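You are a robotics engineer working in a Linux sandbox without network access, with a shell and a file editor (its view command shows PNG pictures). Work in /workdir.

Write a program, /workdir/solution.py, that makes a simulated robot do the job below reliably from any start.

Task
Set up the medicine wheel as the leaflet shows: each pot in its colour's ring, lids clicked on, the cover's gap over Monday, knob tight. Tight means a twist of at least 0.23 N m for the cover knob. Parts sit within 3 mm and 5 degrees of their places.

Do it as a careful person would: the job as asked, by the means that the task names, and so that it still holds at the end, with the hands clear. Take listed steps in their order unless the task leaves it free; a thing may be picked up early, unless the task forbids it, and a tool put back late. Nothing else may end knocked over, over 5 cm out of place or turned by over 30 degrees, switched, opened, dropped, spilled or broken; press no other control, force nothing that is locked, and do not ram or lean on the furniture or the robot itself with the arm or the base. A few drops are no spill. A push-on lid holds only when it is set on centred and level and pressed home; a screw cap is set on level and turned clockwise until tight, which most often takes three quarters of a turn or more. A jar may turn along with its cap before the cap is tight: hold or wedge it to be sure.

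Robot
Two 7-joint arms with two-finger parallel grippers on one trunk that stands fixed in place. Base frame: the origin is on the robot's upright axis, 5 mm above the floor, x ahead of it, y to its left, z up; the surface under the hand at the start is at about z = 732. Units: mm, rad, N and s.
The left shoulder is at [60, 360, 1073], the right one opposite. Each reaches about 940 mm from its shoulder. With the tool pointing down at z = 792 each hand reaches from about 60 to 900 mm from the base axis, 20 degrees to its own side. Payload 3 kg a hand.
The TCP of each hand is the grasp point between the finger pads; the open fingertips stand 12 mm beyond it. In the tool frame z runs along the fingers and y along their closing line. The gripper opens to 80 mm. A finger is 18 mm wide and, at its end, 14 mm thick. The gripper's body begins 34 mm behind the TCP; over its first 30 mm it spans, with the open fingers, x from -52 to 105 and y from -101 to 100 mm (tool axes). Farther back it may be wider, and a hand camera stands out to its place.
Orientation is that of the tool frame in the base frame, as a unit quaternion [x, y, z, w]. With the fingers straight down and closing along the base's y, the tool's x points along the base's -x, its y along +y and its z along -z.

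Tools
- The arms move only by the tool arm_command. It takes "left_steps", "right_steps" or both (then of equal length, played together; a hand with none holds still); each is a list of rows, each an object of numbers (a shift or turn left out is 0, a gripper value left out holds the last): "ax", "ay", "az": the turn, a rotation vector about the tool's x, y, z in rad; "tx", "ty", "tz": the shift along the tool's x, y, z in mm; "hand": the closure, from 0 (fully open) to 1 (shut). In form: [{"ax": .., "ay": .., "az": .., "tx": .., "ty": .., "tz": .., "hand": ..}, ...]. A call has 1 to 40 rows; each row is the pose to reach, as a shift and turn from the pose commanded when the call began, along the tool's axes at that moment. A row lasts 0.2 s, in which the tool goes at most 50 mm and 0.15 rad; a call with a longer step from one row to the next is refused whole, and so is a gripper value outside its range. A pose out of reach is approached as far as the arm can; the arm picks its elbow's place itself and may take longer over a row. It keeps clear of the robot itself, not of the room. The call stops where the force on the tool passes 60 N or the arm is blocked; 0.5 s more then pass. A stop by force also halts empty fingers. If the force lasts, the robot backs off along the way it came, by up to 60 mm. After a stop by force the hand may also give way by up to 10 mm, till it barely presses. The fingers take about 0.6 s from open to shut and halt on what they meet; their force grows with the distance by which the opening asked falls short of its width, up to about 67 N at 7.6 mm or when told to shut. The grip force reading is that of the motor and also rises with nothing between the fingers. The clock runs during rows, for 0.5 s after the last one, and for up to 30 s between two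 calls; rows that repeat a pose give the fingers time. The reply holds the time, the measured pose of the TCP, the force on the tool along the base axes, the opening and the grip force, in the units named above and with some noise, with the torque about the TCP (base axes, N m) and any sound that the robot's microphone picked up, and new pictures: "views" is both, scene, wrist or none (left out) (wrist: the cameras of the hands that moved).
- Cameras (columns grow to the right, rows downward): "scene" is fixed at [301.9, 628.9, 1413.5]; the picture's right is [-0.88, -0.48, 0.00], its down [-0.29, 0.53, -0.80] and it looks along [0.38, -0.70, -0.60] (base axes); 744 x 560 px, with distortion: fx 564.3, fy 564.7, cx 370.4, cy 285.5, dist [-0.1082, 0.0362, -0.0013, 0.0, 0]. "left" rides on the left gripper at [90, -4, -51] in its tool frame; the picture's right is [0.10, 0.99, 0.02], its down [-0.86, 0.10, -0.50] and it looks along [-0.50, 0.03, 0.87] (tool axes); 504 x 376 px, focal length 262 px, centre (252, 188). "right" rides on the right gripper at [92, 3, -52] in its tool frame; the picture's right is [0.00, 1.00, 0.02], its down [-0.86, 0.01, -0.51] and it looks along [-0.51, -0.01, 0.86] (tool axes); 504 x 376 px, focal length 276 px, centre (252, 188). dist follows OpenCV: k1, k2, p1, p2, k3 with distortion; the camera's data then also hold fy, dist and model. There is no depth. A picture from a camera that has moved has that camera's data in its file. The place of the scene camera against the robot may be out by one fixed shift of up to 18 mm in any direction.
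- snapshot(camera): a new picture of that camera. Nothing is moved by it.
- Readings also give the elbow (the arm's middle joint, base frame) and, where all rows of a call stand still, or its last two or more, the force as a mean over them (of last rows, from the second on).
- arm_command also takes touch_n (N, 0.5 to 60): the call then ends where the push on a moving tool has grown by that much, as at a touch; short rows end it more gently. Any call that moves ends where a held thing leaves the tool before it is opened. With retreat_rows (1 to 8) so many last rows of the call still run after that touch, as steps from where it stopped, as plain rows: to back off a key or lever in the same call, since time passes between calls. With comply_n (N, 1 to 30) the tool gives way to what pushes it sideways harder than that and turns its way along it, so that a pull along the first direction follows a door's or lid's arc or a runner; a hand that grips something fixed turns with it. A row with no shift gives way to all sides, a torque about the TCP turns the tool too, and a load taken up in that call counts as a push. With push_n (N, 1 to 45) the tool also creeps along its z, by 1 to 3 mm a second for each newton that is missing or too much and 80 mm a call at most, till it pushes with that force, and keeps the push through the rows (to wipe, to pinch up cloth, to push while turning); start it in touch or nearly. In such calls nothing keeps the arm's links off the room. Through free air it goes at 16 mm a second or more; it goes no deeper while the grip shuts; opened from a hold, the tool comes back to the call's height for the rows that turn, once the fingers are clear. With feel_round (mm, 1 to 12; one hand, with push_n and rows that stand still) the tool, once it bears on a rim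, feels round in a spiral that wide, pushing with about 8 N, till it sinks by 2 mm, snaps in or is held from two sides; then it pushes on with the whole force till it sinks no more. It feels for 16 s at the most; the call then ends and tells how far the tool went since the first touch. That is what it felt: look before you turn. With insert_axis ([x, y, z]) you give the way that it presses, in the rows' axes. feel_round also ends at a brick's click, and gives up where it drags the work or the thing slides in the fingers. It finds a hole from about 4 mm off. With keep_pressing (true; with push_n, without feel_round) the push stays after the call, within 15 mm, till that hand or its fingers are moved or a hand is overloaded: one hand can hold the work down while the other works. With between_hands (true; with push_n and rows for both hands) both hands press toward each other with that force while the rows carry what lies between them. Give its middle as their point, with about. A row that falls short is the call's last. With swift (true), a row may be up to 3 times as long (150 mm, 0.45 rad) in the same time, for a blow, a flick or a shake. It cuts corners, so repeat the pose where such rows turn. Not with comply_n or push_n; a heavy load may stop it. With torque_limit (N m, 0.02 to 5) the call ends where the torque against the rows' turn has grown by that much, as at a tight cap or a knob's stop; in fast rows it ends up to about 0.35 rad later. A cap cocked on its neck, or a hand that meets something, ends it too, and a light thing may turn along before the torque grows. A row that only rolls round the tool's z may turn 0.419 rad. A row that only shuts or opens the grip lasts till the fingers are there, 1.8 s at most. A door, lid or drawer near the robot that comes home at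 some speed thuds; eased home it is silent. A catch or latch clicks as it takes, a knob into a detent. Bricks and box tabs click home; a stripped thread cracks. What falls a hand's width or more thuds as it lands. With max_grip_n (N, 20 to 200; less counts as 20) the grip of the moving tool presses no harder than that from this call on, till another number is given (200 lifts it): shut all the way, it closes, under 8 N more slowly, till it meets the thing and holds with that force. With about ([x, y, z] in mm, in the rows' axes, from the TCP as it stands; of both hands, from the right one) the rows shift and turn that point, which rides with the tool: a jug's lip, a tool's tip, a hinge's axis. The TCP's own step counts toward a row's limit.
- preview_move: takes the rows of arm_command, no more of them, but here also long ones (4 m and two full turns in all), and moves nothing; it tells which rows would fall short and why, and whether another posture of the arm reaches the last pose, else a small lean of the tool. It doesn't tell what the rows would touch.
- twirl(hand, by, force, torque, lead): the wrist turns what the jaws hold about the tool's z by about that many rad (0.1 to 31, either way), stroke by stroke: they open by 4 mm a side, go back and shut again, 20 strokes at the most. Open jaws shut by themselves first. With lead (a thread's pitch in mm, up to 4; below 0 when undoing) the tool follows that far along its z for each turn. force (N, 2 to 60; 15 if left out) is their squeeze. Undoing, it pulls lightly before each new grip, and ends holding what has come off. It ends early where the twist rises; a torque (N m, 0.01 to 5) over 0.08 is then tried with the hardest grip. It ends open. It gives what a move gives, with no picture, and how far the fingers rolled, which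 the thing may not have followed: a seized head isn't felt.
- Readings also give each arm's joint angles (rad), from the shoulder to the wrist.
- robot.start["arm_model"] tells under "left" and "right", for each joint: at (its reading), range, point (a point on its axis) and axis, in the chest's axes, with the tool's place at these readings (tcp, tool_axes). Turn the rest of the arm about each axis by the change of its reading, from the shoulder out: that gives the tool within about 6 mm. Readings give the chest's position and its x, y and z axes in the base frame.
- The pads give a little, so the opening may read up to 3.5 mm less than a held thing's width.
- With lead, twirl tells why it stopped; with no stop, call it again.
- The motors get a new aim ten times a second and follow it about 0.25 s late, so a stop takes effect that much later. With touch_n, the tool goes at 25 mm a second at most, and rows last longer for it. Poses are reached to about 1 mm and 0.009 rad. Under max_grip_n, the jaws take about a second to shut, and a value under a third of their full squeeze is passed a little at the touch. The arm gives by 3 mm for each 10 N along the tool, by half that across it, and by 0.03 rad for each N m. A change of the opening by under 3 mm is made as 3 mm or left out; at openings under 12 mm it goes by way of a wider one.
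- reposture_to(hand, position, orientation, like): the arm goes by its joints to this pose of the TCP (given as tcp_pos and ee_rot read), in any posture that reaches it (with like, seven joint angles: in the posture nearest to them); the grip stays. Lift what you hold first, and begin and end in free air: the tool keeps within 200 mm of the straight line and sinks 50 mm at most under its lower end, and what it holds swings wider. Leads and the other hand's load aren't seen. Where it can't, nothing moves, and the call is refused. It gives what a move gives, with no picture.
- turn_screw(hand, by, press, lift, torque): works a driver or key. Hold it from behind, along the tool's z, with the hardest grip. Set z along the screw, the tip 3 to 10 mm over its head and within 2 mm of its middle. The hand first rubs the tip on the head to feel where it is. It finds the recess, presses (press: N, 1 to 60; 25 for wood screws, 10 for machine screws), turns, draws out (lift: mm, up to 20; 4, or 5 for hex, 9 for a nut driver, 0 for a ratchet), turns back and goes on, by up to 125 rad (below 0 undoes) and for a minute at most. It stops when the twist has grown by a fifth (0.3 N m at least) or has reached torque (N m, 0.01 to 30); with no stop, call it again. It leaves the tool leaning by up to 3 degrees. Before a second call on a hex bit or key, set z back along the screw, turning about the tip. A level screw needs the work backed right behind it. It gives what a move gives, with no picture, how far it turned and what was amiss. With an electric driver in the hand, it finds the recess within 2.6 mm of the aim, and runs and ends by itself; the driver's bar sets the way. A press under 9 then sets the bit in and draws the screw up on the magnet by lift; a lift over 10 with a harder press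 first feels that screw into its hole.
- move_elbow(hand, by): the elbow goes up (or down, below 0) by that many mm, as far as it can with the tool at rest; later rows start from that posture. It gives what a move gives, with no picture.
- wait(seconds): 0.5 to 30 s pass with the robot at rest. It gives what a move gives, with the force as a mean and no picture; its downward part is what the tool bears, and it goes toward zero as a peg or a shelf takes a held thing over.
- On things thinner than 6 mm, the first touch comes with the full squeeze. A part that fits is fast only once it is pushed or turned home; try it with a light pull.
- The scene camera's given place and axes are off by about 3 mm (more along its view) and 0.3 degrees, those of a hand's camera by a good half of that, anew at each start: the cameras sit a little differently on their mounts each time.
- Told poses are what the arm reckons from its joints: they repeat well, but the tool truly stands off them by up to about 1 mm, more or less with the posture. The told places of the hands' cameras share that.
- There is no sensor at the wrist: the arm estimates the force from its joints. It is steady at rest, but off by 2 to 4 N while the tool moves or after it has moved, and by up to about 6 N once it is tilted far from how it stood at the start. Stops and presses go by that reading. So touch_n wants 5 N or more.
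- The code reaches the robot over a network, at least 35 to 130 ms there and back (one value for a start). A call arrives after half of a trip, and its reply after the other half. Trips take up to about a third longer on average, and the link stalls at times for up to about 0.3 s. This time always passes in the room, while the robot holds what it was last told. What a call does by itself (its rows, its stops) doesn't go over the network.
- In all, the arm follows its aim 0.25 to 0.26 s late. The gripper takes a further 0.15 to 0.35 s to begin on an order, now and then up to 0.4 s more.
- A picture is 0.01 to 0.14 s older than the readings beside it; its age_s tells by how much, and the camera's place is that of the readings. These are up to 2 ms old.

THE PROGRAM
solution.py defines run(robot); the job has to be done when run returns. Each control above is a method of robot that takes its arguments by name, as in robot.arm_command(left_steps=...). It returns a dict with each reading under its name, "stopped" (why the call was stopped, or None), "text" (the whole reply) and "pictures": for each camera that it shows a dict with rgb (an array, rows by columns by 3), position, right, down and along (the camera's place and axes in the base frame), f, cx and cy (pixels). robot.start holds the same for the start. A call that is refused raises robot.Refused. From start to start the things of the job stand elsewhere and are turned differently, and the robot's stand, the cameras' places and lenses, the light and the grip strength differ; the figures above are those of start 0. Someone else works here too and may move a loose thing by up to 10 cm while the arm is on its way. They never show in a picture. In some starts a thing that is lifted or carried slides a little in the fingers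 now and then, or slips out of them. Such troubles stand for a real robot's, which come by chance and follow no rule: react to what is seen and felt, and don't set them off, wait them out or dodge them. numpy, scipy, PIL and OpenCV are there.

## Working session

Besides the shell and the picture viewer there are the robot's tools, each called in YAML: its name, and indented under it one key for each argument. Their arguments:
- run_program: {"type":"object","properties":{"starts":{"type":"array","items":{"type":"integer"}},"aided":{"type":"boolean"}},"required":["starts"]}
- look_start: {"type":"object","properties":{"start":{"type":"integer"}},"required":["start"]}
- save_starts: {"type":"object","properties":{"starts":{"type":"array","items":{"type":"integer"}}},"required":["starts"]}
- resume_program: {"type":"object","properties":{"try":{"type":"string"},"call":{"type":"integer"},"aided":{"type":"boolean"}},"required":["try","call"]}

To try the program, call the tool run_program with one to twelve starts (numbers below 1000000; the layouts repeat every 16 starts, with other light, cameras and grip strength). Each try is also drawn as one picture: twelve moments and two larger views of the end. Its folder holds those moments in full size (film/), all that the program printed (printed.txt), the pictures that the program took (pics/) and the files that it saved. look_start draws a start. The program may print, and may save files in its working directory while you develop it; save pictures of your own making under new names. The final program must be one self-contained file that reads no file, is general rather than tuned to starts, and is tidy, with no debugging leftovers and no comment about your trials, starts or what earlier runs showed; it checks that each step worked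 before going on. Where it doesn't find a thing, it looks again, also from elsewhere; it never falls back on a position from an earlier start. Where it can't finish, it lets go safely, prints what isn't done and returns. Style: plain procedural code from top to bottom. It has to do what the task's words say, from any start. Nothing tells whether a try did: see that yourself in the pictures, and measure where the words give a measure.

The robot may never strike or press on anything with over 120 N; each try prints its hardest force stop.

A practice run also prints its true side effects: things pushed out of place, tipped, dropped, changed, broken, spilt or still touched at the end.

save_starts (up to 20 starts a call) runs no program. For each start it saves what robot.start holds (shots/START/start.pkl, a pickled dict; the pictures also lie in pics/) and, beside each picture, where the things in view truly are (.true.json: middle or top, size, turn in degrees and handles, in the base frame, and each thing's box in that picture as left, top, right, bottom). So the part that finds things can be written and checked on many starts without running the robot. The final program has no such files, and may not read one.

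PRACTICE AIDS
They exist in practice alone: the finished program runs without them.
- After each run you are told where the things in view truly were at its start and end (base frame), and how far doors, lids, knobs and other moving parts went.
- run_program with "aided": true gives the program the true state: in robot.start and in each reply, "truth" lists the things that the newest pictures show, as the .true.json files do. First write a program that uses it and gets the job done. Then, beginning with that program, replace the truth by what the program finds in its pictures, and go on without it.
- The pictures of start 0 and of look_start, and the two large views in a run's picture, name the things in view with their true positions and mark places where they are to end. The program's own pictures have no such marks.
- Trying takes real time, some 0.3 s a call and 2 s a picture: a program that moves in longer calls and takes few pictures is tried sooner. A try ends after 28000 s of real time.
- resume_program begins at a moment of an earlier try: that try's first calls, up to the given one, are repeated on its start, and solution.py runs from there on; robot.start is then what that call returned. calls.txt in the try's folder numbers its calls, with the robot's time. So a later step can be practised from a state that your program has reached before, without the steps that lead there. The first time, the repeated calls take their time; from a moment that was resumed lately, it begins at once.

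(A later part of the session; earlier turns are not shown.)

```bash
cd /workdir && cat dev/src/c_plan.py dev/src/d_motion.py
```

```text
# ---------------------------------------------------------------- planning
# A pose is x, y, z, yaw and tilt. At yaw 0 the camera is on the robot's side of the hand. The tilt is about
# the fingers' closing line, so they can hold an upright part at any tilt.

def tool_axes(pose):
    return rotation(pose[3], 180 - pose[4])


def at_height(pose, z):
    return np.array([pose[0], pose[1], z, pose[3], pose[4]])


def shoulder(hand):
    return np.array([60.0, 360.0 * SIDE[hand], 1073.0])


def tip_drop(tilt):
    """How far the lowest corner of the fingertips lies under the TCP."""
    return 12.1 * np.cos(np.radians(tilt)) + 9 * abs(np.sin(np.radians(tilt)))


def body_drop(tilt):
    """How far the lowest corner of the hand's body lies under the TCP."""
    cos, sin, _ = heading(tilt)
    return max(z * cos + x * sin for *ends, _, _, _, z in BODY for x in ends)


def handle(kind):
    """The piece of a part that the fingers hold."""
    return 'hub' if kind == 'cover' else kind


def grip_width(kind):
    return 2 * size(handle(kind))[0]


def seat_place(day, height):
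    """A point over a day's ring or, for no day, on the post's axis, at this nominal height."""
    offset = ring_offsets()[DAYS.index(day)] if day else np.zeros(3)
    return world['wheel'] + rotation(world['monday']) @ (offset + height * UP) * world['scale'][[0, 0, 1]]


def whereabouts(part):
    return seat_place(part['day'], SEAT[part['kind']][1]) if part['seated'] else part['place']


def columns():
    """All that stands on the table, as upright columns (x, y, top, radius)."""
    things = [('wheel', world['wheel']), ('post', world['wheel'])] + [('ring', seat_place(day, 0)) for day in DAYS]
    for part in world['parts']:
        if not any(world[hand]['load'] is part for hand in SIDE):
            things += [(kind, whereabouts(part)) for kind in {part['kind'], handle(part['kind'])}]
    return np.vstack([[[*(place + size(kind)[1] * UP), size(kind)[0]] for kind, place in things], world['obstacles']])


def wrist_places(hand, poses):
    tilt = np.radians(poses[:, 4:])
    along = np.sin(tilt) * heading(poses[:, 3]) - np.cos(tilt) * UP
    back = shoulder(hand) - poses[:, :3]
    back -= (back * along).sum(1, keepdims=True) * along
    return poses[:, :3] - 207 * along + 88 * back / np.linalg.norm(back, axis=1, keepdims=True)


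def forearm(hand, poses):
    """Balls (centre for each pose, radius) that cover the wrist and the forearm, which bulges toward the trunk."""
    wrist = wrist_places(hand, poses)
    out = wrist - shoulder(hand)
    span = np.linalg.norm(out, axis=1, keepdims=True)
    rise = np.arccos(np.clip((span ** 2 + 393 ** 2 - 327 ** 2) / (786 * span), -1, 1)) - np.arcsin(out[:, 2:] / span) + 0.17
    back = np.sin(rise) * UP - np.cos(rise) * heading(bearing(out.T))
    inward = heading(bearing(out.T) - 90 * SIDE[hand])
    return [(wrist + along * back + aside * inward, radius) for along, aside, radius in
            ((0, 0, 62), (0, 75, 60), (100, 85, 45), (200, 15, 68), (280, 0, 68), (360, 0, 75))]


def clearance(hand, poses, opening, things, load=()):
    """For poses of one tilt: the least distance of hand, forearm and load (radius, depth) from the columns.

    The forearm's distance counts for less, since the arm picks its elbow's place itself.
    """
    things = things[apart(things[:, None, :3], poses[:, :3]).min(1) - things[:, 3] < np.where(
        things[:, 2] > poses[:, 2].min() + 100, 600, 190)]
    dx, dy, top = (things[:, :3] - poses[:, None, :3]).transpose(2, 0, 1)
    cos, sin, _ = heading(poses[:, 3:4]).transpose(2, 0, 1)
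    ahead, aside = dx * cos + dy * sin, abs(dy * cos - dx * sin)
    cos, sin, _ = heading(poses[0, 4])
    across, along = -ahead * cos - top * sin, ahead * sin - top * cos - things[:, 3] * abs(sin)
    least, gaps = np.full(len(poses), 50.0), []
    for x0, x1, y0, y1, z0, z1 in np.vstack([FINGER + opening / 2 * np.array([0, 0, 1, 1, 0, 0]), BODY]):
        corners = np.array(list(itertools.product((x0, x1), (y0, y1), (z0, z1)))) @ rotation(0, 180 - poses[0, 4]).T
        low, high = corners.min(0), corners.max(0)
        level = np.hypot(ahead - np.clip(ahead, low[0], high[0]), aside - np.clip(aside, y0, y1))
        under = (across - x1 if sin > 0 else x0 - across) - things[:, 3] * cos
        gaps.append(np.max([level - things[:, 3], low[2] - top, along - z1, under], axis=0))
        if z1 < 0:
            least = np.minimum(least, poses[:, 2] + low[2] - world['table'])
    for centre, radius in forearm(hand, poses):
        level = apart(things[:, :3], centre[:, None]) - things[:, 3]
        gaps.append((np.hypot(np.maximum(level, 0), np.maximum(centre[:, 2:] - things[:, 2], 0)) - radius) / 5)
    if load:
        gaps.append(np.maximum(np.hypot(dx, dy) - load[0] - things[:, 3], -load[1] - top))
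    return np.minimum(least, np.min(gaps, axis=(0, 2), initial=50))


def stances(hand, tips, tilt, opening, yaws=np.arange(0, 360, 4.0)):
    """Poses with the fingertips at this point, one for each yaw, and what each costs in risk and awkwardness."""
    outward = bearing(tips - shoulder(hand))
    twist = wrapped(SIDE[hand] * (yaws - outward) + 50) - 50
    poses = np.array([[*(tips + tip_drop(tilt) * UP), outward + SIDE[hand] * turn, tilt] for turn in twist])
    span = np.linalg.norm(wrist_places(hand, poses) - shoulder(hand), axis=1)
    within = (span > 245) & (span < REACH) & (twist > -192) & (twist < 86)
    costs = np.full(len(poses), np.inf)
    if within.any():
        things = columns()
        room = clearance(hand, poses[within], opening, things[apart(things[:, :3], tips) > 8])
        costs[within] = 10 * np.exp(-room / 2) + np.exp(-room / 15)
    strain = np.exp((span - REACH + 7) / 8) + np.exp((-tilt * np.cos(np.radians(twist)) - 35) / 8)
    return poses, costs + 0.2 * (twist / 90) ** 2 + abs(tilt) / 10 + strain


def best_stance(hand, tips, opening, tilts=TILTS):
    options = [stances(hand, tips, tilt, opening) for tilt in tilts]
    poses, costs = np.vstack([poses for poses, _ in options]), np.concatenate([costs for _, costs in options])
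    costs += abs(poses[:, 3:] - world[hand]['pose'][3:]).sum(1) / 100
    return poses[costs.argmin()], costs.min()


def ways_to_hold(kind, foot, spare, turn=0.0):
    """For each hand and tilt, the stances round a part that stands at foot, with the fingers this much too wide."""
    tips = foot + TIPS[kind] * world['scale'][1] * UP
    return {(hand, tilt): stances(hand, tips, tilt, grip_width(kind) + spare, turn + np.arange(0, 360, 4.0))
            for hand in SIDE for tilt in TILTS}


def best_transfer(part, takes, puts, keep_turn):
    """The cheapest pair of stances for taking a part and putting it down, with one hand at one tilt."""
    plans = []
    for (hand, tilt), (take_poses, take_costs) in takes.items():
        put_poses, put_costs = puts[hand, tilt]
        costs = take_costs[:, None] + put_costs + abs(take_poses[:, 3:4] - put_poses[:, 3]) / 300
        costs += 8 * keep_turn * (1 - np.eye(len(costs))) + 0.5 * (hand != world['busy'])
        i, j = np.unravel_index(costs.argmin(), costs.shape)
        plans.append(dict(part=part, hand=hand, take=take_poses[i], put=put_poses[j], cost=costs[i, j],
                          urgency=min(put_costs[j], 99) - min(take_costs[i], 99) + (hand == world['busy'])))
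    return min(plans, key=lambda plan: plan['cost'])


def plan_righting(part):
    """Choose how to take a fallen part: across, so that a tilt of the hand turns it toward upright, or else by its ends.

    Returns the hand, its stance, the grip's width and the tilt at which the part would be upright.
    """
    kind, plans = part['kind'], []
    middle = part['place'] + size(kind)[1] / 2 * UP + 10 * part['axis'] * (kind == 'cover')
    tips = np.append(middle[:2], max(middle[2] - min(5, size(kind)[1] / 3), world['table'] + 1.5))
    yaws = bearing(part['axis']) + np.arange(0, 360, 5.0)
    for hand, tilt, by_ends in itertools.product(SIDE, TILTS, (False, True)):
        width = size(kind)[1] if by_ends else grip_width(kind)
        poses, risks = stances(hand, tips, tilt, width + 8, yaws)
        risks += 150 * abs((heading(yaws + 90) @ part['axis']) ** 2 - by_ends)
        for axis in [part['axis']] + [-part['axis']] * (kind in ('sleeve', 'washer')):
            upright = wrapped(tilt + 18 + np.degrees(np.arctan2(heading(yaws) @ axis, axis[2])) * (not by_ends)) - 18
            undone = np.maximum(abs(upright - np.clip(upright, *TILT_RANGE)), 10 + 130 * by_ends)
            costs = risks + np.where(risks < RISKY, undone, 200)
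            best = costs.argmin()
            plans.append((costs[best], hand, poses[best], width, upright[best]))
    cost, *plan = min(plans, key=lambda plan: plan[0])
    if cost > 200 + 5 * RISKY:
        raise RuntimeError(f'no hand can get at the fallen {label(part)} safely')
    return plan


def free_spot(radius, near):
    """A bare place among the parts' first places with room for this radius, by preference close to near."""
    spots = np.mgrid[330:900:15, -600:600:15, 0:1].reshape(3, -1).T + world['table'] * UP
    spots = spots[[cv2.pointPolygonTest(world['area'], tuple(spot[:2]), False) > 0 for spot in spots]]
    things = columns()
    room = (apart(things[:, :3], spots[:, None]) - things[:, 3] - 0.5 * (things[:, 2] - world['table'])).min(1)
    return spots[np.argmax(10 * np.minimum(room, radius + 30) - apart(spots, near))]


def plan_next(parts):
    """Choose the part to fit next, its day, the hand and the stances. Seats that are getting cramped come first.

    Where no hand can do the whole way, the plan has a spot within easy reach of both to leave the part on.
    """
    kind = parts[0]['kind']
    lidded = [part['day'] for part in world['parts'] if part['kind'] == 'lid' and part['seated']]
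    days = [day for day in DAYS if day not in lidded] if kind == 'lid' else \
        [part['kind'] if kind in DAYS else None for part in parts]
    takes = [(part, ways_to_hold(kind, part['place'], 8, part['yaw'])) for part in parts]
    plans = []
    for day in days:
        puts = ways_to_hold(kind, seat_place(day, SEAT[kind][1]), 5, world['monday'])
        plans.append(min((dict(best_transfer(part, ways, puts, kind == 'cover'), day=day) for part, ways in takes
                          if part['kind'] == day or kind not in DAYS), key=lambda plan: plan['cost']))
    if safe := [plan for plan in plans if plan['cost'] < RISKY]:
        return max(safe, key=lambda plan: plan['urgency'])
    direct = min(plans, key=lambda plan: plan['cost'])
    spot = free_spot(size(kind)[0], np.array([520, 0, 0]))
    ways = next(ways for part, ways in takes if part is direct['part'])
    relay = dict(best_transfer(direct['part'], ways, ways_to_hold(kind, spot, 8), False), spot=spot)
    plan = relay if relay['cost'] < direct['cost'] / 2 and not direct['part'].get('relayed') else direct
    if plan['cost'] > 5 * RISKY:
        raise RuntimeError(f'no hand can get at the {label(plan["part"])} safely')
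    return plan


# ---------------------------------------------------------------- moving the arms

def reading(hand, name):
    return np.array(world['reply'][f'{hand}_{name}'], float)


def measured(hand):
    return reading(hand, 'tcp_pos'), Rotation.from_quat(reading(hand, 'ee_rot')).as_matrix()


def command(**arguments):
    """Send rows to the arms. Returns why they ended early, or None."""
    reply = world['reply'] = world['robot'].arm_command(**arguments)
    world['clicked'] |= bool(re.search('heard:.*(snap|click)', reply['text']))
    return reply['stopped'] or ('out of reach' if 'out of reach' in reply['text'] else None)


def follow_reading(hand, share):
    """Rows count from the pose that the arm is told to hold: correct the record of it by a share of the reading."""
    arm, (tcp, tool) = world[hand], measured(hand)
    origin, axes = arm['pose'][:3], tool_axes(arm['pose'])
    twist = Rotation.from_rotvec(share * Rotation.from_matrix(axes.T @ tool).as_rotvec())
    arm['aim'] = origin + share * (tcp - origin), axes @ twist.as_matrix()
    if share == 1:
        yaw = arm['pose'][3] + wrapped(bearing(tool[:, 1]) - 90 - arm['pose'][3])
        arm['pose'] = np.array([*tcp, yaw, bearing([-tool[2, 2], tool[:, 2] @ heading(yaw)])])


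def in_steps(start, waypoints, step, turn):
    poses = [start]
    for goal in waypoints:
        way = goal - poses[-1]
        count = int(max(np.linalg.norm(way[:3]) / step, np.linalg.norm(way[3:]) / turn)) + 1
        poses += list(np.linspace(poses[-1], goal, count + 1)[1:])
    return poses


def rows(hand, poses):
    origin, axes = world[hand]['aim']
    numbers = [[*(pose[:3] - origin) @ axes, *Rotation.from_matrix(axes.T @ tool_axes(pose)).as_rotvec(),
                1 - world[hand]['opening'] / 80] for pose in poses]
    return [dict(zip(('tx', 'ty', 'tz', 'ax', 'ay', 'az', 'hand'), map(float, row))) for row in numbers]


def straighten(hand):
    """Take out the sideways lean that a stop may have left the hand with."""
    row = rows(hand, [world[hand]['pose']])[0]
    if count := int(np.linalg.norm([row['ax'], row['ay'], row['az']]) / 0.03):
        command(**{f'{hand}_steps': [{axis: row[axis] * (k + 1) / count for axis in ('ax', 'ay', 'az')} for k in range(count)]})
        follow_reading(hand, 1)


def move_hands(routes, step=42.0, turn=7.5, contact=False, **options):
    """Lead each hand through its waypoints. Returns why the move was stopped, or None."""
    paths = {hand: in_steps(world[hand]['pose'], route, step, turn) for hand, route in routes.items()}
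    length = max(map(len, paths.values()))
    for first in range(0, length - 1, 40):
        legs = {hand: (path + path[-1:] * (length - len(path)))[first:first + 41] for hand, path in paths.items()}
        stopped = command(**{f'{hand}_steps': rows(hand, leg[1:]) for hand, leg in legs.items()}, **options)
        for hand, leg in legs.items():
            tcp, tool = measured(hand)
            passed = np.array(in_steps(leg[0], leg[1:], 0.2, 0.1) if stopped else leg[-1:])
            miss = np.linalg.norm(passed[:, :3] - tcp, axis=1) + abs(wrapped(bearing(tool[:, 1]) - 90 - passed[:, 3]))
            world[hand]['pose'] = passed[miss.argmin()]
            if contact:
                follow_reading(hand, 'now the measured' in (stopped or '') or stopped == 'out of reach')
            else:
                follow_reading(hand, 1 if stopped or miss.min() > 8 else 0.4)
        if stopped:
            for hand in legs:
                straighten(hand)
            return stopped
    return None


def move(hand, *waypoints, **options):
    return move_hands({hand: waypoints}, **options)


def lower(hand, z, step=2.0, force=7):
    """Go straight down to z or till the hand is borne. Returns the TCP's height."""
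    move(hand, at_height(world[hand]['pose'], z), step=step, contact=True, touch_n=force)
    return reading(hand, 'tcp_pos')[2]


def grip(hand, opening, force=30):
    world[hand]['opening'] = float(np.clip(opening, 0, 80))
    command(**{f'{hand}_steps': [dict(hand=1 - world[hand]['opening'] / 80)]}, max_grip_n=force)
    return reading(hand, 'finger_gap')


def look(hand):
    picture = world['robot'].snapshot(camera=hand)['pictures'][hand]
    return make_view(picture, hand, *measured(hand), reading(hand, 'finger_gap'))


def load_extent(hand):
    """Radius of what the hand holds and how far it hangs under the TCP."""
    part = world[hand]['load']
    return (size(part['kind'])[0] + 3, np.linalg.norm(part['hold'][:3])) if part else (10, 15)


def cruising_height(hand):
    """The height at which the hand and its load pass over the wheel and all parts, wherever they stand."""
    return world['table'] + size('post')[1] + 14 + load_extent(hand)[1]


def within_reach(hand, poses):
    """The poses, drawn toward the shoulder as far as the arm's length needs."""
    excess = np.linalg.norm(wrist_places(hand, poses) - shoulder(hand), axis=1, keepdims=True) - REACH
    inward = -1.2 * np.maximum(excess, 0) * heading(bearing((poses[:, :3] - shoulder(hand)).T))
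    return np.column_stack([poses[:, :3] + inward, poses[:, 3:]])


def unwind(hand):
    """Go high and take up a plain posture, with the elbow up and ahead of the shoulder, if there is a way to it."""
    arm, plain = world[hand], np.array([680, 330 * SIDE[hand], world['high'], 0, 0])
    for start in within_reach(hand, np.array([at_height(arm['pose'], world['high']), plain, plain - [200, 0, 0, 0, 0]])):
        move(hand, start)
        try:
            world['reply'] = world['robot'].reposture_to(hand=hand, position=plain[:3].tolist(), orientation=[0, 1, 0, 0],
                                                         like=[0, 0.3, 0, 1.6, 0, 1.2, 0])
        except world['robot'].Refused:
            continue
        arm['pose'] = plain
        follow_reading(hand, 1)
        return


def travel(hand, goal):
    """Go up, across at the lowest level that is clear, and down to the goal. Returns whether the hand got there."""
    if apart(goal, world[hand]['pose']) > 50 and abs(reading(hand, 'joint angles')[[0, 2]]).max() > 1.75:
        unwind(hand)
    start, things = world[hand]['pose'], columns()
    for level in np.arange(cruising_height(hand), world['high'] + 30, 30):
        ends = at_height(start, max(level, start[2])), at_height(goal, max(level, goal[2]))
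        path = within_reach(hand, np.array(in_steps(ends[0], ends[1:], 32, 7)))
        if all(clearance(hand, pose[None], world[hand]['opening'], things, load_extent(hand))[0] > 4 for pose in path):
            break
    return not move(hand, *path, goal)


def park(hand):
    rest = np.array([330, 480 * SIDE[hand], world['high'], 0, 0])
    if np.linalg.norm(world[hand]['pose'] - rest) > 10:
        travel(hand, rest)


def engage(hand):
    """Leave the table to this hand."""
    park('left' if hand == 'right' else 'right')
    if hand != world['busy']:
        unwind(hand)
    world.update(busy=hand, table=world[hand].get('table', world['table']))
```

```bash
cd /workdir && sed -n 1,280p dev/src/b_vision.py
```

```text
# ---------------------------------------------------------------- geometry

def heading(angle):
    """Level unit vectors at these angles from the x axis."""
    angle = np.radians(angle)
    return np.stack([np.cos(angle), np.sin(angle), 0 * angle], -1)


def bearing(vector):
    return np.degrees(np.arctan2(vector[1], vector[0]))


def wrapped(angle):
    return (angle + 180) % 360 - 180


def apart(a, b):
    """Level distance between points."""
    return np.linalg.norm((np.asarray(a) - b)[..., :2], axis=-1)


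def unit(vectors):
    return vectors / (np.linalg.norm(vectors, axis=-1, keepdims=True) + 1e-9)


def rotation(yaw, pitch=0.0):
    return Rotation.from_euler('ZY', [yaw, pitch], degrees=True).as_matrix()


def size(kind):
    """Radius and height of a part of this kit."""
    return SHAPE[kind] * world['scale']


def on_table(point):
    return np.array([point[0], point[1], world['table']])


def ring_offsets():
    return RING_CIRCLE * heading(-np.arange(7) * 360 / 7)


# ---------------------------------------------------------------- pictures

def make_view(picture, hand, tcp, tool, gap):
    """A hand camera's picture, balanced so that the table's grey is 100, with the fingers masked out."""
    rgb = cv2.GaussianBlur(picture['rgb'].astype(np.float32), (0, 0), 0.7)
    coarse = cv2.blur(rgb, (5, 5))[::4, ::4].reshape(-1, 3) + 1
    tint = np.log(coarse[:, [0, 2]] / coarse[:, [1]])
    counts = ndimage.gaussian_filter(np.histogram2d(*tint.T, bins=50, range=[[-0.25, 0.25]] * 2)[0], 1)
    off_grey = np.linalg.norm(tint + 0.245 - np.array(np.unravel_index(counts.argmax(), counts.shape)) / 100, axis=1)
    grey = coarse[off_grey < off_grey.min() + 0.04]
    rgb *= 100 / np.median(grey) * grey.mean() / grey.mean(0)
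    u, _, v = np.linalg.svd([picture['right'], picture['down'], picture['along']])
    view = dict(hand=hand, tcp=tcp, tool=tool, rgb=rgb, axes=u @ v, eye=np.array(picture['position'], float),
                f=picture['f'], centre=np.array([picture['cx'] - 0.5, picture['cy']]), free=np.zeros(rgb.shape[:2], np.uint8))
    view['free'][3:-3, 3:-3] = 1
    for side in (1, -1):
        finger = [(x, side * (gap / 2 + y), z) for x in (-11.5, 12)
                  for y, z in ((-1, 14), (17, 14), (30, -18), (32, -45), (-1, -45))]
        mask_out(view, tcp + np.array(finger) @ tool.T)
    return view


def camera(view, mount=None):
    """Place and axes of a view's camera, corrected for how it sits on its bracket."""
    mount = world['mount'][view['hand']] if mount is None else mount
    twist = Rotation.from_rotvec(view['tool'] @ mount[3:], degrees=True).as_matrix()
    return view['eye'] + view['tool'] @ mount[:3], view['axes'] @ twist.T


def project(view, points, mount=None):
    eye, axes = camera(view, mount)
    local = (points - eye) @ axes.T
    return local[..., :2] / np.maximum(local[..., 2:], 1) * view['f'] + view['centre']


def on_level(view, pixel, z):
    """Where the ray through a pixel meets the level z."""
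    eye, axes = camera(view)
    ray = np.append((pixel - view['centre']) / view['f'], 1) @ axes
    return eye + ray * (z - eye[2]) / min(ray[2], -0.05)


def sample(image, pixels):
    """Values of an image at a two-dimensional array of pixels, 0 outside it."""
    return cv2.remap(image, pixels.astype(np.float32), None, cv2.INTER_LINEAR)


def mask_out(view, points):
    cv2.fillConvexPoly(view['free'], cv2.convexHull(project(view, points).astype(np.int32)), 0)


def hsv(rgb):
    """Hue, saturation and value of a picture."""
    return cv2.split(cv2.cvtColor(rgb, cv2.COLOR_RGB2HSV))


def blobs(view, kind):
    """Centre and area of each patch that has the colour of this kind of part."""
    hue, saturation, value = hsv(view['rgb'])
    if kind in HUE:
        masks = [(abs(wrapped(hue - HUE[kind])) < width) & (saturation > 0.2) for width in (12, 22)]
    elif kind == 'lid':
        masks = [(value > level) & (saturation < 0.2) for level in (85, 100, 118, 140, 165)]
    else:
        masks = [(value < level) & (saturation < 0.4) for level in (36, 44, 54, 66, 80)]
    found = []
    for mask in masks:
        _, _, stats, centres = cv2.connectedComponentsWithStats(mask * view['free'])
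        found += [(centre, area) for centre, (_, _, width, height, area) in zip(centres[1:], stats[1:])
                  if area > max(40, 0.25 * width * height)]
    return found


# ---------------------------------------------------------------- fitting outlines to pictures
# An outline has a row of nine numbers for each point: its place, the edge's direction there, and the
# colour that grows toward the edge's left.

def tint(kind):
    if kind not in HUE:
        return LIGHT if kind == 'lid' else -LIGHT
    return np.cos(np.radians(HUE[kind] - np.array([0, 120, 240]))) * 0.82


def edge(points, directions, colour):
    return np.hstack(np.broadcast_arrays(points, directions, colour))


def arc(radius, z, colour, first=0.0, last=360.0, count=32, at=0.0):
    angles = first + (last - first) * (np.arange(count) + 0.5) / count
    return edge(at + radius * heading(angles) + z * UP, heading(angles + 90), colour)


def line(start, end, colour, count):
    return edge(np.linspace(start, end, count + 2)[1:-1], (end - start) / np.linalg.norm(end - start), colour)


def silhouette(eye, radius, bottom, top, colour, at=0.0):
    """Outline of an upright cylinder seen from the eye."""
    near = bearing(eye - at)
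    half = np.degrees(np.arccos(radius / max(apart(eye, at), 1.02 * radius)))
    left, right = at + radius * heading(near - half), at + radius * heading(near + half)
    count = int((top - bottom) / 5)
    return np.vstack([arc(radius, top, colour, near + half, near + 360 - half, 18, at),
                      arc(radius, bottom, colour, near - half, near + half, 12, at),
                      line(left + top * UP, left + bottom * UP, colour, count),
                      line(right + bottom * UP, right + top * UP, colour, count)])


def wheel_outline(eye):
    """Outline of the plate, its rings and the parts on it, less the edges that those parts hide."""
    seated = {(part['kind'], part['day']): part for part in world['parts'] if part['seated']}
    edges = [arc(SHAPE['wheel'][0], 11.6, LIGHT, count=120)]
    blocks = [(0.0, 4.5, 90.0)] + [(0.0, 14.5, 55.0)] * (('sleeve', None) in seated)
    for day, at in zip(DAYS, ring_offsets()):
        edges.append(silhouette(eye, SHAPE['ring'][0], 14.2, SHAPE['ring'][1], tint(day), at))
        if ('lid', day) in seated:
            edges.append(arc(19.7, 51.3, LIGHT, at=at))
            blocks.append((at, 20.5, 51.0))
        elif (day, day) in seated:
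            edges.append(arc(16.7, 47.3, tint(day), at=at))
            blocks.append((at, 18.0, 47.0))
        else:
            edges.append(arc(17.45, 22.6, -tint(day), bearing(eye - at) - 70, bearing(eye - at) + 70, 12, at))
    edges = np.vstack(edges)
    ray = eye - edges[:, :3]
    for at, radius, top in blocks:
        nearest = ((at - edges[:, :3]) * ray)[:, :2].sum(1) / apart(ray, 0) ** 2
        share = np.minimum(np.maximum(nearest, 0), (top - edges[:, 2]) / ray[:, 2])
        edges[(share >= 0) & (apart(edges[:, :3] + share[:, None] * ray, at) < radius), 6:] = 0
    if cover := seated.get(('cover', None)):
        radius, level = SHAPE['cover'][0], SEAT['cover'][1] + SHAPE['cover'][1] / 2
        through = (edges[:, :3] + ray * (level - edges[:, 2:3]) / ray[:, 2:]) @ rotation(cover['yaw'])
        edges[(apart(through, 0) < radius + 2) & (abs(bearing(through.T)) > HALF_GAP - 2), 6:] = 0
        gap = cover['yaw'] + HALF_GAP + 4, cover['yaw'] + 356 - HALF_GAP
        edges = np.vstack([edges, arc(radius, level, tint('cover'), *gap, 80)])
    if ('washer', None) in seated:
        edges = np.vstack([edges, arc(SHAPE['washer'][0], SEAT['washer'][1] + SHAPE['washer'][1] - 0.4, tint('washer'),
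                                      bearing(eye) + 70, bearing(eye) + 290, 20)])
    return edges


def outline(kind, eye):
    """Outline of a part of nominal size in its own frame. The cover's gap and Monday lie along x."""
    (radius, height), colour = SHAPE[kind], tint(kind)
    if kind == 'wheel':
        return wheel_outline(eye)
    if kind == 'lid' and np.linalg.norm(eye) > 160:
        return arc(radius, height - 0.3, colour)
    if kind == 'cover':
        return np.vstack([arc(radius, height / 2, colour, HALF_GAP, 360 - HALF_GAP, 60),
                          line(30 * heading(HALF_GAP) + UP * 1.5, radius * heading(HALF_GAP) + UP * 1.5, colour, 16),
                          line(radius * heading(-HALF_GAP) + UP * 1.5, 30 * heading(-HALF_GAP) + UP * 1.5, colour, 16),
                          arc(4.4, SHAPE['hub'][1] - 0.5, -LIGHT, count=16)])
    edges = silhouette(eye, radius, 1.0 if kind in DAYS else 0.4, 13.0 if kind == 'knob' else height - 0.4, colour)
    if kind in ('sleeve', 'washer', 'hub'):
        return np.vstack([edges, arc(4.4, height - 0.5, -LIGHT, count=12)])
    return edges


def drawn(view, kind, place, turn, mount=None, width=None):
    """A part's outline in a view: pixels, inward normals and colours."""
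    frame = turn * (world['scale'][[0, 0, 1]] if width is None else [width, width, world['scale'][1]])
    edges = outline(kind, np.linalg.solve(frame, camera(view, mount)[0] - place))
    points = place + edges[:, :3] @ frame.T
    pixels, ahead = project(view, np.stack([points, points + 0.05 * edges[:, 3:6] @ frame.T]), mount)
    normals = (ahead - pixels)[:, ::-1] * [1, -1]
    return pixels, normals / (np.linalg.norm(normals, axis=1, keepdims=True) + 1e-9), edges[:, 6:]


def edge_offsets(view, pixels, normals, colours, reach):
    """For each outline point: how far off the picture's edge lies, whether there is one, whether it is in view."""
    steps = np.arange(-reach - 2.5, reach + 2.6, 0.5)
    profile = (sample(view['rgb'], pixels[:, None] + normals[:, None] * steps[:, None]) * colours[:, None]).sum(2)
    slope = 2 * ndimage.gaussian_filter1d(profile, 1.0, order=1)[:, 3:-3]
    steps = steps[3:-3]
    best = 1 + np.argmax((slope * np.exp(-0.3 * (steps / reach) ** 2))[:, 1:-1], axis=1)
    before, peak, after = (slope[np.arange(len(best)), best + k] for k in (-1, 0, 1))
    offsets = steps[best] + np.clip(0.25 * (after - before) / (abs(2 * peak - before - after) + 1e-6), -0.5, 0.5)
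    shown = (sample(view['free'], pixels[None])[0] > 0) & colours.any(1)
    return offsets, shown & (peak > 2) & (peak >= np.maximum(before, after)), shown


def fit(views, draw, start, spread, reaches):
    """Adjust the numbers in start, each known to about its spread, till draw(numbers, view) lies on the edges."""
    numbers, pull = np.array(start, float), np.diag(1 / np.square(spread))
    for reach in reaches:
        slopes, misses = [], []
        for view in views:
            pixels, normals, colours = draw(numbers, view)
            offsets, found, _ = edge_offsets(view, pixels, normals, colours, reach)
            nudged = [draw(numbers + nudge, view)[0] for nudge in np.eye(len(numbers)) / 1000]
            slopes.append(1000 * ((nudged - pixels) * normals).sum(2).T[found])
            misses.append(offsets[found])
        slopes, misses, change = np.vstack(slopes), np.concatenate(misses), 0 * numbers
        for width in (2.0, 1.0, 0.6, 0.4, 0.4):
            weighted = slopes.T / (1 + ((misses - slopes @ change) / (width * reach)) ** 2) ** 2
            change = np.linalg.solve(weighted @ slopes + pull, weighted @ misses + pull @ (start - numbers))
        numbers += change
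    return numbers


def support(view, kind, place, turn, least=0.6):
    """The share of a part's outline that the picture bears out; NaN where too little of it is in view."""
    pixels, normals, colours = drawn(view, kind, place, turn)
    slack = 1.0 + 0.5 * view['f'] / np.linalg.norm(place - view['eye'])
    offsets, found, shown = edge_offsets(view, pixels, normals, colours, 2 * slack)
    return (found & (abs(offsets) < slack)).sum() / shown.sum() if shown.mean() > least else np.nan


def fit_part(views, kind, place, yaw, reaches, rise=0.01):
    """Place and yaw of a part that stands near the given ones; its height is known to about rise."""
    numbers = fit(views, lambda n, view: drawn(view, kind, n[:3], rotation(n[3])), [*place, yaw],
                  [20, 20, rise, 20], reaches)
    return numbers[:3], numbers[3]


# ---------------------------------------------------------------- finding things

def ring_pattern(view, z):
    """Pixels of the rings, by their number, where a view shows at least five in the wheel's pattern."""
    spots = [(k, centre, complex(*on_level(view, centre, z)[:2])) for k, day in enumerate(DAYS)
             for centre, _ in blobs(view, day)]
    ring, places = np.array([s[0] for s in spots]), np.array([s[2] for s in spots])
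    unit = np.exp(-2j * np.pi * ring / 7)
    best, best_score = {}, 0
    for i, j in itertools.combinations(range(len(spots)), 2):
        arm = (places[i] - places[j]) / (unit[i] - unit[j]) if ring[i] != ring[j] else 0
        if 0.7 < abs(arm) / RING_CIRCLE < 1.4:
            miss = abs(places - places[i] - arm * (unit - unit[i])) / abs(arm)
            match = {ring[n]: n for n in sorted(np.flatnonzero(miss < 0.12), key=lambda n: -miss[n])}
            score = sum(1 - 4 * miss[n] for n in match.values())
            if len(match) >= 5 and score > best_score:
                best, best_score = {k: spots[n][1] for k, n in match.items()}, score
    return best


def find_wheel(views):
    """Triangulate the rings, which gives the wheel's place and width and the table's height."""
```

```bash
cd /workdir && sed -n 281,540p dev/src/b_vision.py; cat dev/src/z_debug.py; cat dev/ed.py
```

```text
    def misses(numbers, sightings):
        rings = numbers[:3] + numbers[4] * ring_offsets() @ rotation(numbers[3]).T + 19 * UP
        return np.concatenate([(project(view, rings[list(seen)]) - list(seen.values())).ravel()
                               for view, seen in sightings])

    sightings = [(view, seen) for view in views if (seen := ring_pattern(view, world['table'] + 19))]
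    best = []
    for pair in itertools.combinations(sightings, 2):
        view, seen = pair[0]
        rings = np.array([on_level(view, pixel, world['table']) for pixel in seen.values()])
        start = [*rings.mean(0), bearing(rings[0] - rings.mean(0)) + list(seen)[0] * 360 / 7, 1]
        numbers = least_squares(misses, start, args=[pair]).x
        agreeing = [s for s in sightings if abs(misses(numbers, [s])).mean() < 2.5]
        if apart(view['eye'], pair[1][0]['eye']) > 100 and 0.75 < numbers[4] < 1.3 and len(agreeing) > max(len(best), 1):
            best, wheel = agreeing, least_squares(misses, numbers, args=[agreeing], loss='soft_l1').x
    if best:
        views = [view for view, _ in best]
        wheel = fit(views, lambda n, view: drawn(view, 'wheel', n[:3], rotation(n[3]), width=n[4]), wheel,
                    [10, 10, 10, 10, 0.1], (4, 3, 2))
        world.update(wheel=wheel[:3], monday=wheel[3], table=wheel[2], scale=np.array([wheel[4], 1.0]),
                     overview=(views, wheel[[0, 1, 3]]))
    return bool(best)


def search_wheel(view):
    """Rough place and turn of the wheel near where it last stood, from its plate's rim and its rings' colours."""
    def shade(points):
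        pixels = project(view, points)
        return np.where(sample(view['free'], pixels)[..., None] > 0, sample(view['rgb'], pixels), np.nan)

    places = world['wheel'] + np.mgrid[-130:131:3, -130:131:3, 0:1].reshape(3, -1).T
    inside, outside = (shade(places[:, None] + (size('wheel')[0] + off) * heading(np.arange(0, 360, 5.0)) + 12 * UP)
                       for off in (-3, 3))
    place = places[np.nansum(np.clip(inside.min(2) - outside.min(2), -25, 25), 1).argmax()]
    turns, circle = np.arange(0, 360, 2.0), 19 * heading(np.arange(0, 360, 15.0)) + 21 * UP
    match = sum(np.nansum(shade(place + world['scale'][0] * (RING_CIRCLE * heading(turns - k * 360 / 7)[:, None] + circle))
                          @ tint(day), 1) for k, day in enumerate(DAYS))
    return place, turns[match.argmax()]


def track_wheel(view):
    """Bring the wheel's place up to date from a close view. Returns whether the view shows it."""
    place, turn = world['wheel'], world['monday']
    for reaches in ((5, 3, 2, 1.5), (12, 8, 5, 3, 2, 1.5)):
        place, turn = fit_part([view], 'wheel', on_table(place), turn, reaches, 0.2)
        share = support(view, 'wheel', place, rotation(turn), 0.04)
        trace('wheel', place, turn, share)
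        if share > (0.3 if apart(place, world['wheel']) < 2 else 0.52):
            world.update(wheel=place, monday=turn)
            return True
        place, turn = search_wheel(view)
    return False


def gap_bearing(view, place):
    """The direction in which a cover at this place shows least of its colour."""
    angles = np.arange(0, 360, 3.0)
    pixels = project(view, place + size('cover')[0] * np.array([0.55, 0.7, 0.85])[:, None, None] * heading(angles))
    colour = sample(view['rgb'], pixels) @ tint('cover')
    shown = sample(view['free'], pixels) > 0
    colour = np.where(shown, colour > 0.4 * np.percentile(colour, 90), 0.6).mean(0)
    return angles[ndimage.gaussian_filter1d(colour, 5, mode='wrap').argmin()]


def hue_at(view, kind, place):
    """Hue and saturation of a part's rim."""
    radius, height = size(kind)
    pixels = project(view, place + 0.8 * radius * heading(np.arange(0, 360, 10.0)) + 0.85 * height * UP)
    colour = np.median(sample(view['rgb'], pixels[None]), axis=1, keepdims=True)
    return cv2.cvtColor(colour, cv2.COLOR_RGB2HSV)[0, 0, :2]


def sight(views, kind):
    """All that could be an upright part of this kind on the table, the likeliest first."""
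    radius, height = size(kind)
    rim = radius * heading(np.arange(0, 360, 20.0))
    body = np.vstack([rim + height * UP, rim + height * UP * (kind == 'lid')])
    guesses = []
    for view in views:
        for centre, area in blobs(view, kind):
            place = on_level(view, centre, world['table'] + body[:, 2].mean()) - body.mean(0)
            filled = area / (1 + cv2.contourArea(cv2.convexHull(project(view, place + body).astype(np.float32))))
            if 0.5 < filled < 1.6 and size('wheel')[0] < apart(place, world['wheel']) < 900:
                guesses.append((abs(filled - 1), place, gap_bearing(view, place) if kind == 'cover' else 0.0))
    tried, found = [], []
    for _, place, yaw in sorted(guesses, key=lambda guess: guess[0]):
        if any(apart(place, other) < 0.4 * min(radius, 20) for other in tried):
            continue
        tried.append(place)
        showing = [view for view in views if support(view, kind, place, rotation(yaw)) >= 0]
        showing = sorted(showing, key=lambda view: np.linalg.norm(view['eye'] - place))[:4]
        if showing:
            reach = max(4, 0.25 * radius * showing[0]['f'] / np.linalg.norm(showing[0]['eye'] - place))
            place, yaw = fit_part(showing, kind, place, yaw, np.geomspace(reach, 3, 4 if kind == 'cover' else 2))
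            places = [fit_part([view], kind, place, yaw, (3, 2))[0] for view in showing]
            shares = np.nan_to_num([support(view, kind, own, rotation(yaw), 0.4) * (apart(own, place) < 7)
                                    for view, own in zip(showing, places)])
            hue, saturation = hue_at(showing[shares.argmax()], kind, places[shares.argmax()])
            if (saturation > 0.2 and abs(wrapped(hue - HUE[kind])) < 20) if kind in HUE else saturation < 0.25:
                score = np.sort(shares)[-3:].sum() / min(3, max(len(shares), min(2, len(views))))
                found.append(dict(kind=kind, place=place, yaw=yaw, hue=hue, score=score, views=showing,
                                  seated=False, fallen=False, day=None))
    return sorted((part for part in found if part['score'] > 0.62), key=lambda part: -part['score'])


def find_parts(views):
    """Find the parts that stand on the table. Returns the kinds of those that are missing."""
    wanted, things = DAYS + ['lid'] * 7 + ['sleeve', 'cover', 'washer', 'knob'], []
    for thing in sorted((thing for kind in set(wanted) for thing in sight(views, kind)), key=lambda t: -t['score']):
        if all(apart(thing['place'], other['place']) > 20 for other in things):
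            things.append(thing)
    doubt = np.full((len(wanted), len(things)), 9.0)
    for (i, kind), (j, thing) in itertools.product(enumerate(wanted), enumerate(things)):
        if kind in DAYS and thing['kind'] in DAYS and abs(wrapped(thing['hue'] - HUE[kind])) < 20:
            doubt[i, j] = 1 - thing['score'] + (wrapped(thing['hue'] - HUE[kind]) / 40) ** 2
        elif kind == thing['kind']:
            doubt[i, j] = 1 - thing['score']
    chosen = {i: j for i, j in zip(*linear_sum_assignment(doubt)) if doubt[i, j] < 9}
    world['parts'] = [dict(things[j], kind=wanted[i]) for i, j in chosen.items()]
    return [kind for i, kind in enumerate(wanted) if i not in chosen]


def track_part(view, part):
    """Bring a loose part's place up to date from a close view. Returns whether the view shows it."""
    kind, others = part['kind'], [other for other in world['parts'] if other is not part and not other['seated']]
    place, yaw = fit_part([view], kind, on_table(part['place']), part['yaw'], (9, 6, 3, 2, 1.5))
    share = support(view, kind, place, rotation(yaw), 0.3)
    trace('part', kind, place, yaw, share)
    if not share > 0.6:
        things = [thing for thing in sight([view], kind) if apart(thing['place'], part['place']) < 200
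                  and all(apart(thing['place'], other['place']) > 20 for other in others)]
        if not things:
            return False
        place, yaw = things[0]['place'], things[0]['yaw']
    part.update(place=place, yaw=yaw)
    return True


def own_colour(view, kind):
    """A picture that is 1 where a view has a colour that this kind of part may show, and 0 elsewhere."""
    hue, saturation, value = hsv(view['rgb'])
    if kind in HUE:
        fitting = (abs(wrapped(hue - HUE[kind])) < 18) & (saturation > 0.2)
    else:
        fitting = (value > 60) & (saturation < 0.2) if kind == 'lid' else (value < 75) & (saturation * value < 28)
    return np.float32(fitting * view['free'])


def likeness(view, colour, kind, centres, axes, blur):
    """How well a view bears out the edges of parts with these centres and axes, give or take blur."""
    radius, height = size(kind) * [1, 0.8 if kind == 'knob' else 0.97]
    ray = unit(camera(view)[0] - centres)[:, None]
    facing = axes[:, None] * np.sign((axes[:, None] * ray).sum(2, keepdims=True))
    side = unit(np.cross(facing, ray))
    cos, sin, _ = heading(np.r_[10:360:20, 190:360:20, 0, 0, 180, 180]).T[..., None]
    levels = height * np.r_[[0.5] * 18, [-0.5] * 9, [-0.2, 0.2] * 2][:, None]
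    points = centres[:, None] + levels * facing + radius * (cos * side + sin * np.cross(facing, side))
    outward = blur * unit(cos * side * (facing * ray).sum(2, keepdims=True) + sin * np.cross(ray, side))
    inner, outer = project(view, points - outward), project(view, points + outward)
    inside, outside = sample(view['rgb'], inner), sample(view['rgb'], outer)
    contrast = np.tanh(20 * abs(inside - outside).sum(2) / ((inside + outside).sum(2) + 60))
    return (contrast * sample(colour, inner) * sample(view['free'], outer)).mean(1) / (0.86 if kind == 'cover' else 1)


def search_part(views, kind, near, reach, taken):
    """Centre, axis and score of the best match for a part that lies any way up, away from the places that are taken."""
    def scores(centres, axes, blur):
        shares = np.sort([likeness(view, colour, kind, centres, axes, blur) for view, colour in zip(views, colours)], axis=0)
        lowest = centres[:, 2] - abs(axes[:, 2]) * height / 2 - apart(axes, 0) * radius
        possible = (lowest > world['table'] - 3) & (cdist(centres, taken).min(1) > 11)
        return (0.9 * shares[1:].mean(0) + 0.1 * shares[0]) * possible

    (radius, height), random = size(kind), np.random.default_rng(0)
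    colours = [own_colour(view, kind) for view in views]
    centres = random.uniform([-reach, -reach, 0], [reach, reach, 100], (1200, 1000, 3)) + on_table(near)
    shown = sum(sample(colour, project(view, centres)) for view, colour in zip(views, colours))
    shown *= (centres[..., 2] < world['table'] + 30) | (apart(centres, world['wheel']) < 130) | (reach < 50)
    centres = centres[shown > shown.max() - 1.5][:200000 if reach > 50 else 30000]
    axes = unit(random.normal(size=centres.shape) + 1000 * UP * (random.random((len(centres), 1)) < 0.15))
    best = np.concatenate([scores(centres[k:k + 5000], axes[k:k + 5000], 4) for k in range(0, len(centres), 5000)])
    pixel = np.mean([np.linalg.norm(view['eye'] - near) / view['f'] for view in views])
    for keep, blur, rounds in ((2000, 3, 12), (300, 2, 30), (40, 1.3 * pixel, 120)):
        chosen = np.argsort(-best)[:keep]
        centres, axes = centres[chosen], axes[chosen]
        best = scores(centres, axes, blur)
        for step in blur * np.geomspace(0.6, 0.15, rounds):
            moved, turned = random.normal(centres, step), unit(random.normal(axes, 1.5 * step / radius))
            score = scores(moved, turned, blur)
            better = score > best
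            centres[better], axes[better], best[better] = moved[better], turned[better], score[better]
    return centres[best.argmax()], axes[best.argmax()], best.max()


def top_way(views, kind, centre, axis):
    """The axis, turned so that it points to the part's top. Pots are hollow at the top, lids and the knob at the foot."""
    (radius, height), votes = size(kind), 0.0
    if kind not in (*DAYS, 'lid', 'knob'):
        return axis if axis[2] > 0 else -axis
    circle = radius * heading(np.arange(0, 360, 15.0)) @ rotation(bearing(axis), np.degrees(np.arccos(axis[2]))).T
    rings = np.multiply.outer([0.1, 0.4, 0.5] if kind == 'knob' else [0.7, 0.87, 0.93], circle)
    for view in views:
        facing = unit(view['eye'] - centre) @ axis
        pixels = project(view, centre + np.sign(facing) * height / 2 * axis + rings)
        shade = sample(view['rgb'], pixels).max(2) + 1
        if abs(facing) > 0.2 and sample(view['free'], pixels).mean() > 0.8:
            votes += facing * np.clip(0.87 - np.median(shade[0] / shade[1:].max(0)), -0.1, 0.15)
    return axis if (votes > 0) == (kind in DAYS) else -axis


def solid_points(view, *beside):
    """Points on the edges that a view shows, ranged by matching them in views from a little to its sides."""
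    def detail(shot):
        grey = np.log(shot['rgb'].min(2) + 20)
        return grey - cv2.GaussianBlur(grey, (0, 0), 3)

    eye, axes = camera(view)
    picture, others = detail(view), [detail(other) for other in beside]
    pixels = np.indices(picture.shape[::-1]).T
    rays = np.dstack([(pixels - view['centre']) / view['f'], np.ones(picture.shape)]) @ axes
    corners = [0, 0, -1, -1], [0, -1, 0, -1]
    nearness = np.arange(1 / 1800, 1 / 100, 1 / (60 * view['f']))
    costs = np.zeros((len(nearness), *picture.shape), np.float32)
    for cost, near in zip(costs, nearness):
        for other, image in zip(beside, others):
            warp = cv2.getPerspectiveTransform(np.float32(project(other, eye + rays[corners] / near)),
                                               np.float32(pixels[corners]))
            image = cv2.warpPerspective(image * other['free'], warp, picture.shape[::-1])
            cost += cv2.blur((picture - image) ** 2 + 1e-5, (9, 9)) / cv2.blur(picture ** 2 + image ** 2 + 1e-5, (9, 9))
    best = 1 + np.array([row[1:-1].argmin(0) for row in costs.swapaxes(0, 1)])
    before, least, after = (np.take_along_axis(costs, best[None] + k, 0)[0] for k in (-1, 0, 1))
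    np.put_along_axis(costs, np.clip(np.add.outer(np.arange(-3, 4), best), 0, len(costs) - 1), 2, 0)
    level = best + 0.5 * (before - after) / (before + after - 2 * least + 1e-6)
    sure = (least < 0.3) & (costs.min(0) > 2 * least + 0.15) & (cv2.erode(view['free'], np.ones((9, 9))) > 0)
    sure &= cv2.morphologyEx(best.astype(np.uint8), cv2.MORPH_GRADIENT, np.ones((3, 3))) < 3
    _, patch, stats, _ = cv2.connectedComponentsWithStats(sure.astype(np.uint8))
    sure &= (stats[patch, cv2.CC_STAT_AREA] > 120) & (abs(picture) > 0.02)
    return eye + rays[sure] / np.interp(level[sure], np.arange(len(nearness)), nearness)[:, None]


def map_obstacles(points):
    """Upright columns (x, y, top, radius), with a margin, that stand for everything but the kit."""
    points = points[(points[:, 2] > world['table'] + 20) & (points[:, 0] > 180) & (apart(points, 0) < 1300)]
    for kind, place in [('wheel', world['wheel'])] + [(part['kind'], part['place']) for part in world['parts']]:
        top = size(dict(wheel='post', cover='hub').get(kind, kind))[1]
        points = points[(apart(points, place) > size(kind)[0] + 28) | (points[:, 2] > world['table'] + top + 30)]
    points = points[np.argsort(-points[:, 2])]
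    _, cell, counts = np.unique(points[:, :2] // 10, axis=0, return_inverse=True, return_counts=True)
    fifth_highest = (np.cumsum(counts) - counts + 4)[counts > 10]
    tops = points[np.argsort(cell.ravel(), kind='stable')[fifth_highest]]
    height = tops[:, 2] - world['table']
    world['obstacles'] = np.column_stack([tops[:, :2], tops[:, 2] + 0.05 * height, 2 + 0.08 * height])




import pickle as _pk, time as _tm, os as _os
np.set_printoptions(precision=2, suppress=True, linewidth=250)
_LOG = open('log.txt', 'w')
_N = [0, 0]
def trace(*a):
    print(f"[{world['reply']['time_s']:.0f}s c{_N[0]} v{_N[1]}]", *[round(float(x), 2) if isinstance(x, (float, np.floating)) or (isinstance(x, np.ndarray) and x.ndim == 0) else x for x in a], file=_LOG, flush=True)
def _state():
    w = {k: v for k, v in world.items() if k not in ('robot', 'reply', 'parts', 'obstacles', 'left', 'right', 'overview')}
    w['parts'] = [{k: v for k, v in p.items() if k not in ('views', 'view')} for p in world['parts']]
    for h in SIDE:
        w[h] = dict(world[h], load=next((q for p, q in zip(world['parts'], w['parts']) if p is world[h]['load']), None))
    return w
_CALLS = open('replies.txt', 'w')
class _Spy:
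    def __init__(s, r): s.r = r; s.start = r.start; s.Refused = r.Refused
    def arm_command(s, **k):
        r = s.r.arm_command(**k); _N[0] += 1
        h = 'left' if 'left_steps' in k else 'right'
        extra = [l[:200] for l in r['text'].split('\n') if not l.startswith(('left_', 'right_', 'chest', 'time_s', 'truth', 'left joints', 'right joints'))]
        print(_N[0], r['time_s'], h, len(k[h + '_steps']), {a: b for a, b in k.items() if 'steps' not in a}, r[h + '_tcp_pos'], 'F', r[h + '_wrist_force'], 'T', r[h + '_ft_torque'], 'gap', r[h + '_finger_gap'], 'q', r[h + '_joint angles'], extra, file=_CALLS, flush=True)
        if r['stopped'] and 'as much as was asked' not in r['stopped']: trace('STOP', r['stopped'][:150])
        if any(l.startswith('heard') and 'snap' not in l for l in extra): trace('SOUND', extra)
        return r
    def reposture_to(s, **k):
        trace('UNWIND', reading(k['hand'], 'joint angles')); r = s.r.reposture_to(**k); _N[0] += 1
        trace('UNWOUND', r[k['hand'] + '_joint angles'], r[k['hand'] + '_tcp_pos'], r[k['hand'] + '_finger_gap'], r['stopped'])
        return r
    def snapshot(s, camera):
        r = s.r.snapshot(camera=camera); _N[0] += 1; _N[1] += 1
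        _pk.dump(((r['pictures'][camera], camera, *measured(camera), reading(camera, 'finger_gap')), _state(), r.get('truth')), open(f'v{_N[1]}.pkl', 'wb'))
        world['truth'] = r.get('truth')
        return r
_run = run
def run(robot):
    t0 = _tm.process_time()
    try:
        _run(_Spy(robot))
    finally:
        _pk.dump(world.get('obstacles'), open('obstacles.pkl', 'wb'))
        trace('END cpu', _tm.process_time() - t0)
def edit(f, *pairs):
    f='/workdir/dev/src/'+f; s=open(f).read()
    for a,b in zip(pairs[::2],pairs[1::2]):
        assert s.count(a)==1,(s.count(a),a)
        s=s.replace(a,b)
    open(f,'w').write(s)
def redef(f, name, text):
    import re
    f='/workdir/dev/src/'+f; s=open(f).read()
    a=s.index(f'def {name}('); m=re.search(r'\n\n\n(?=\S)|\n*\Z',s[a:]); b=a+m.start()
    open(f,'w').write(s[:a]+text.strip('\n')+s[b:] if text else s[:a]+s[a+m.end():])
```

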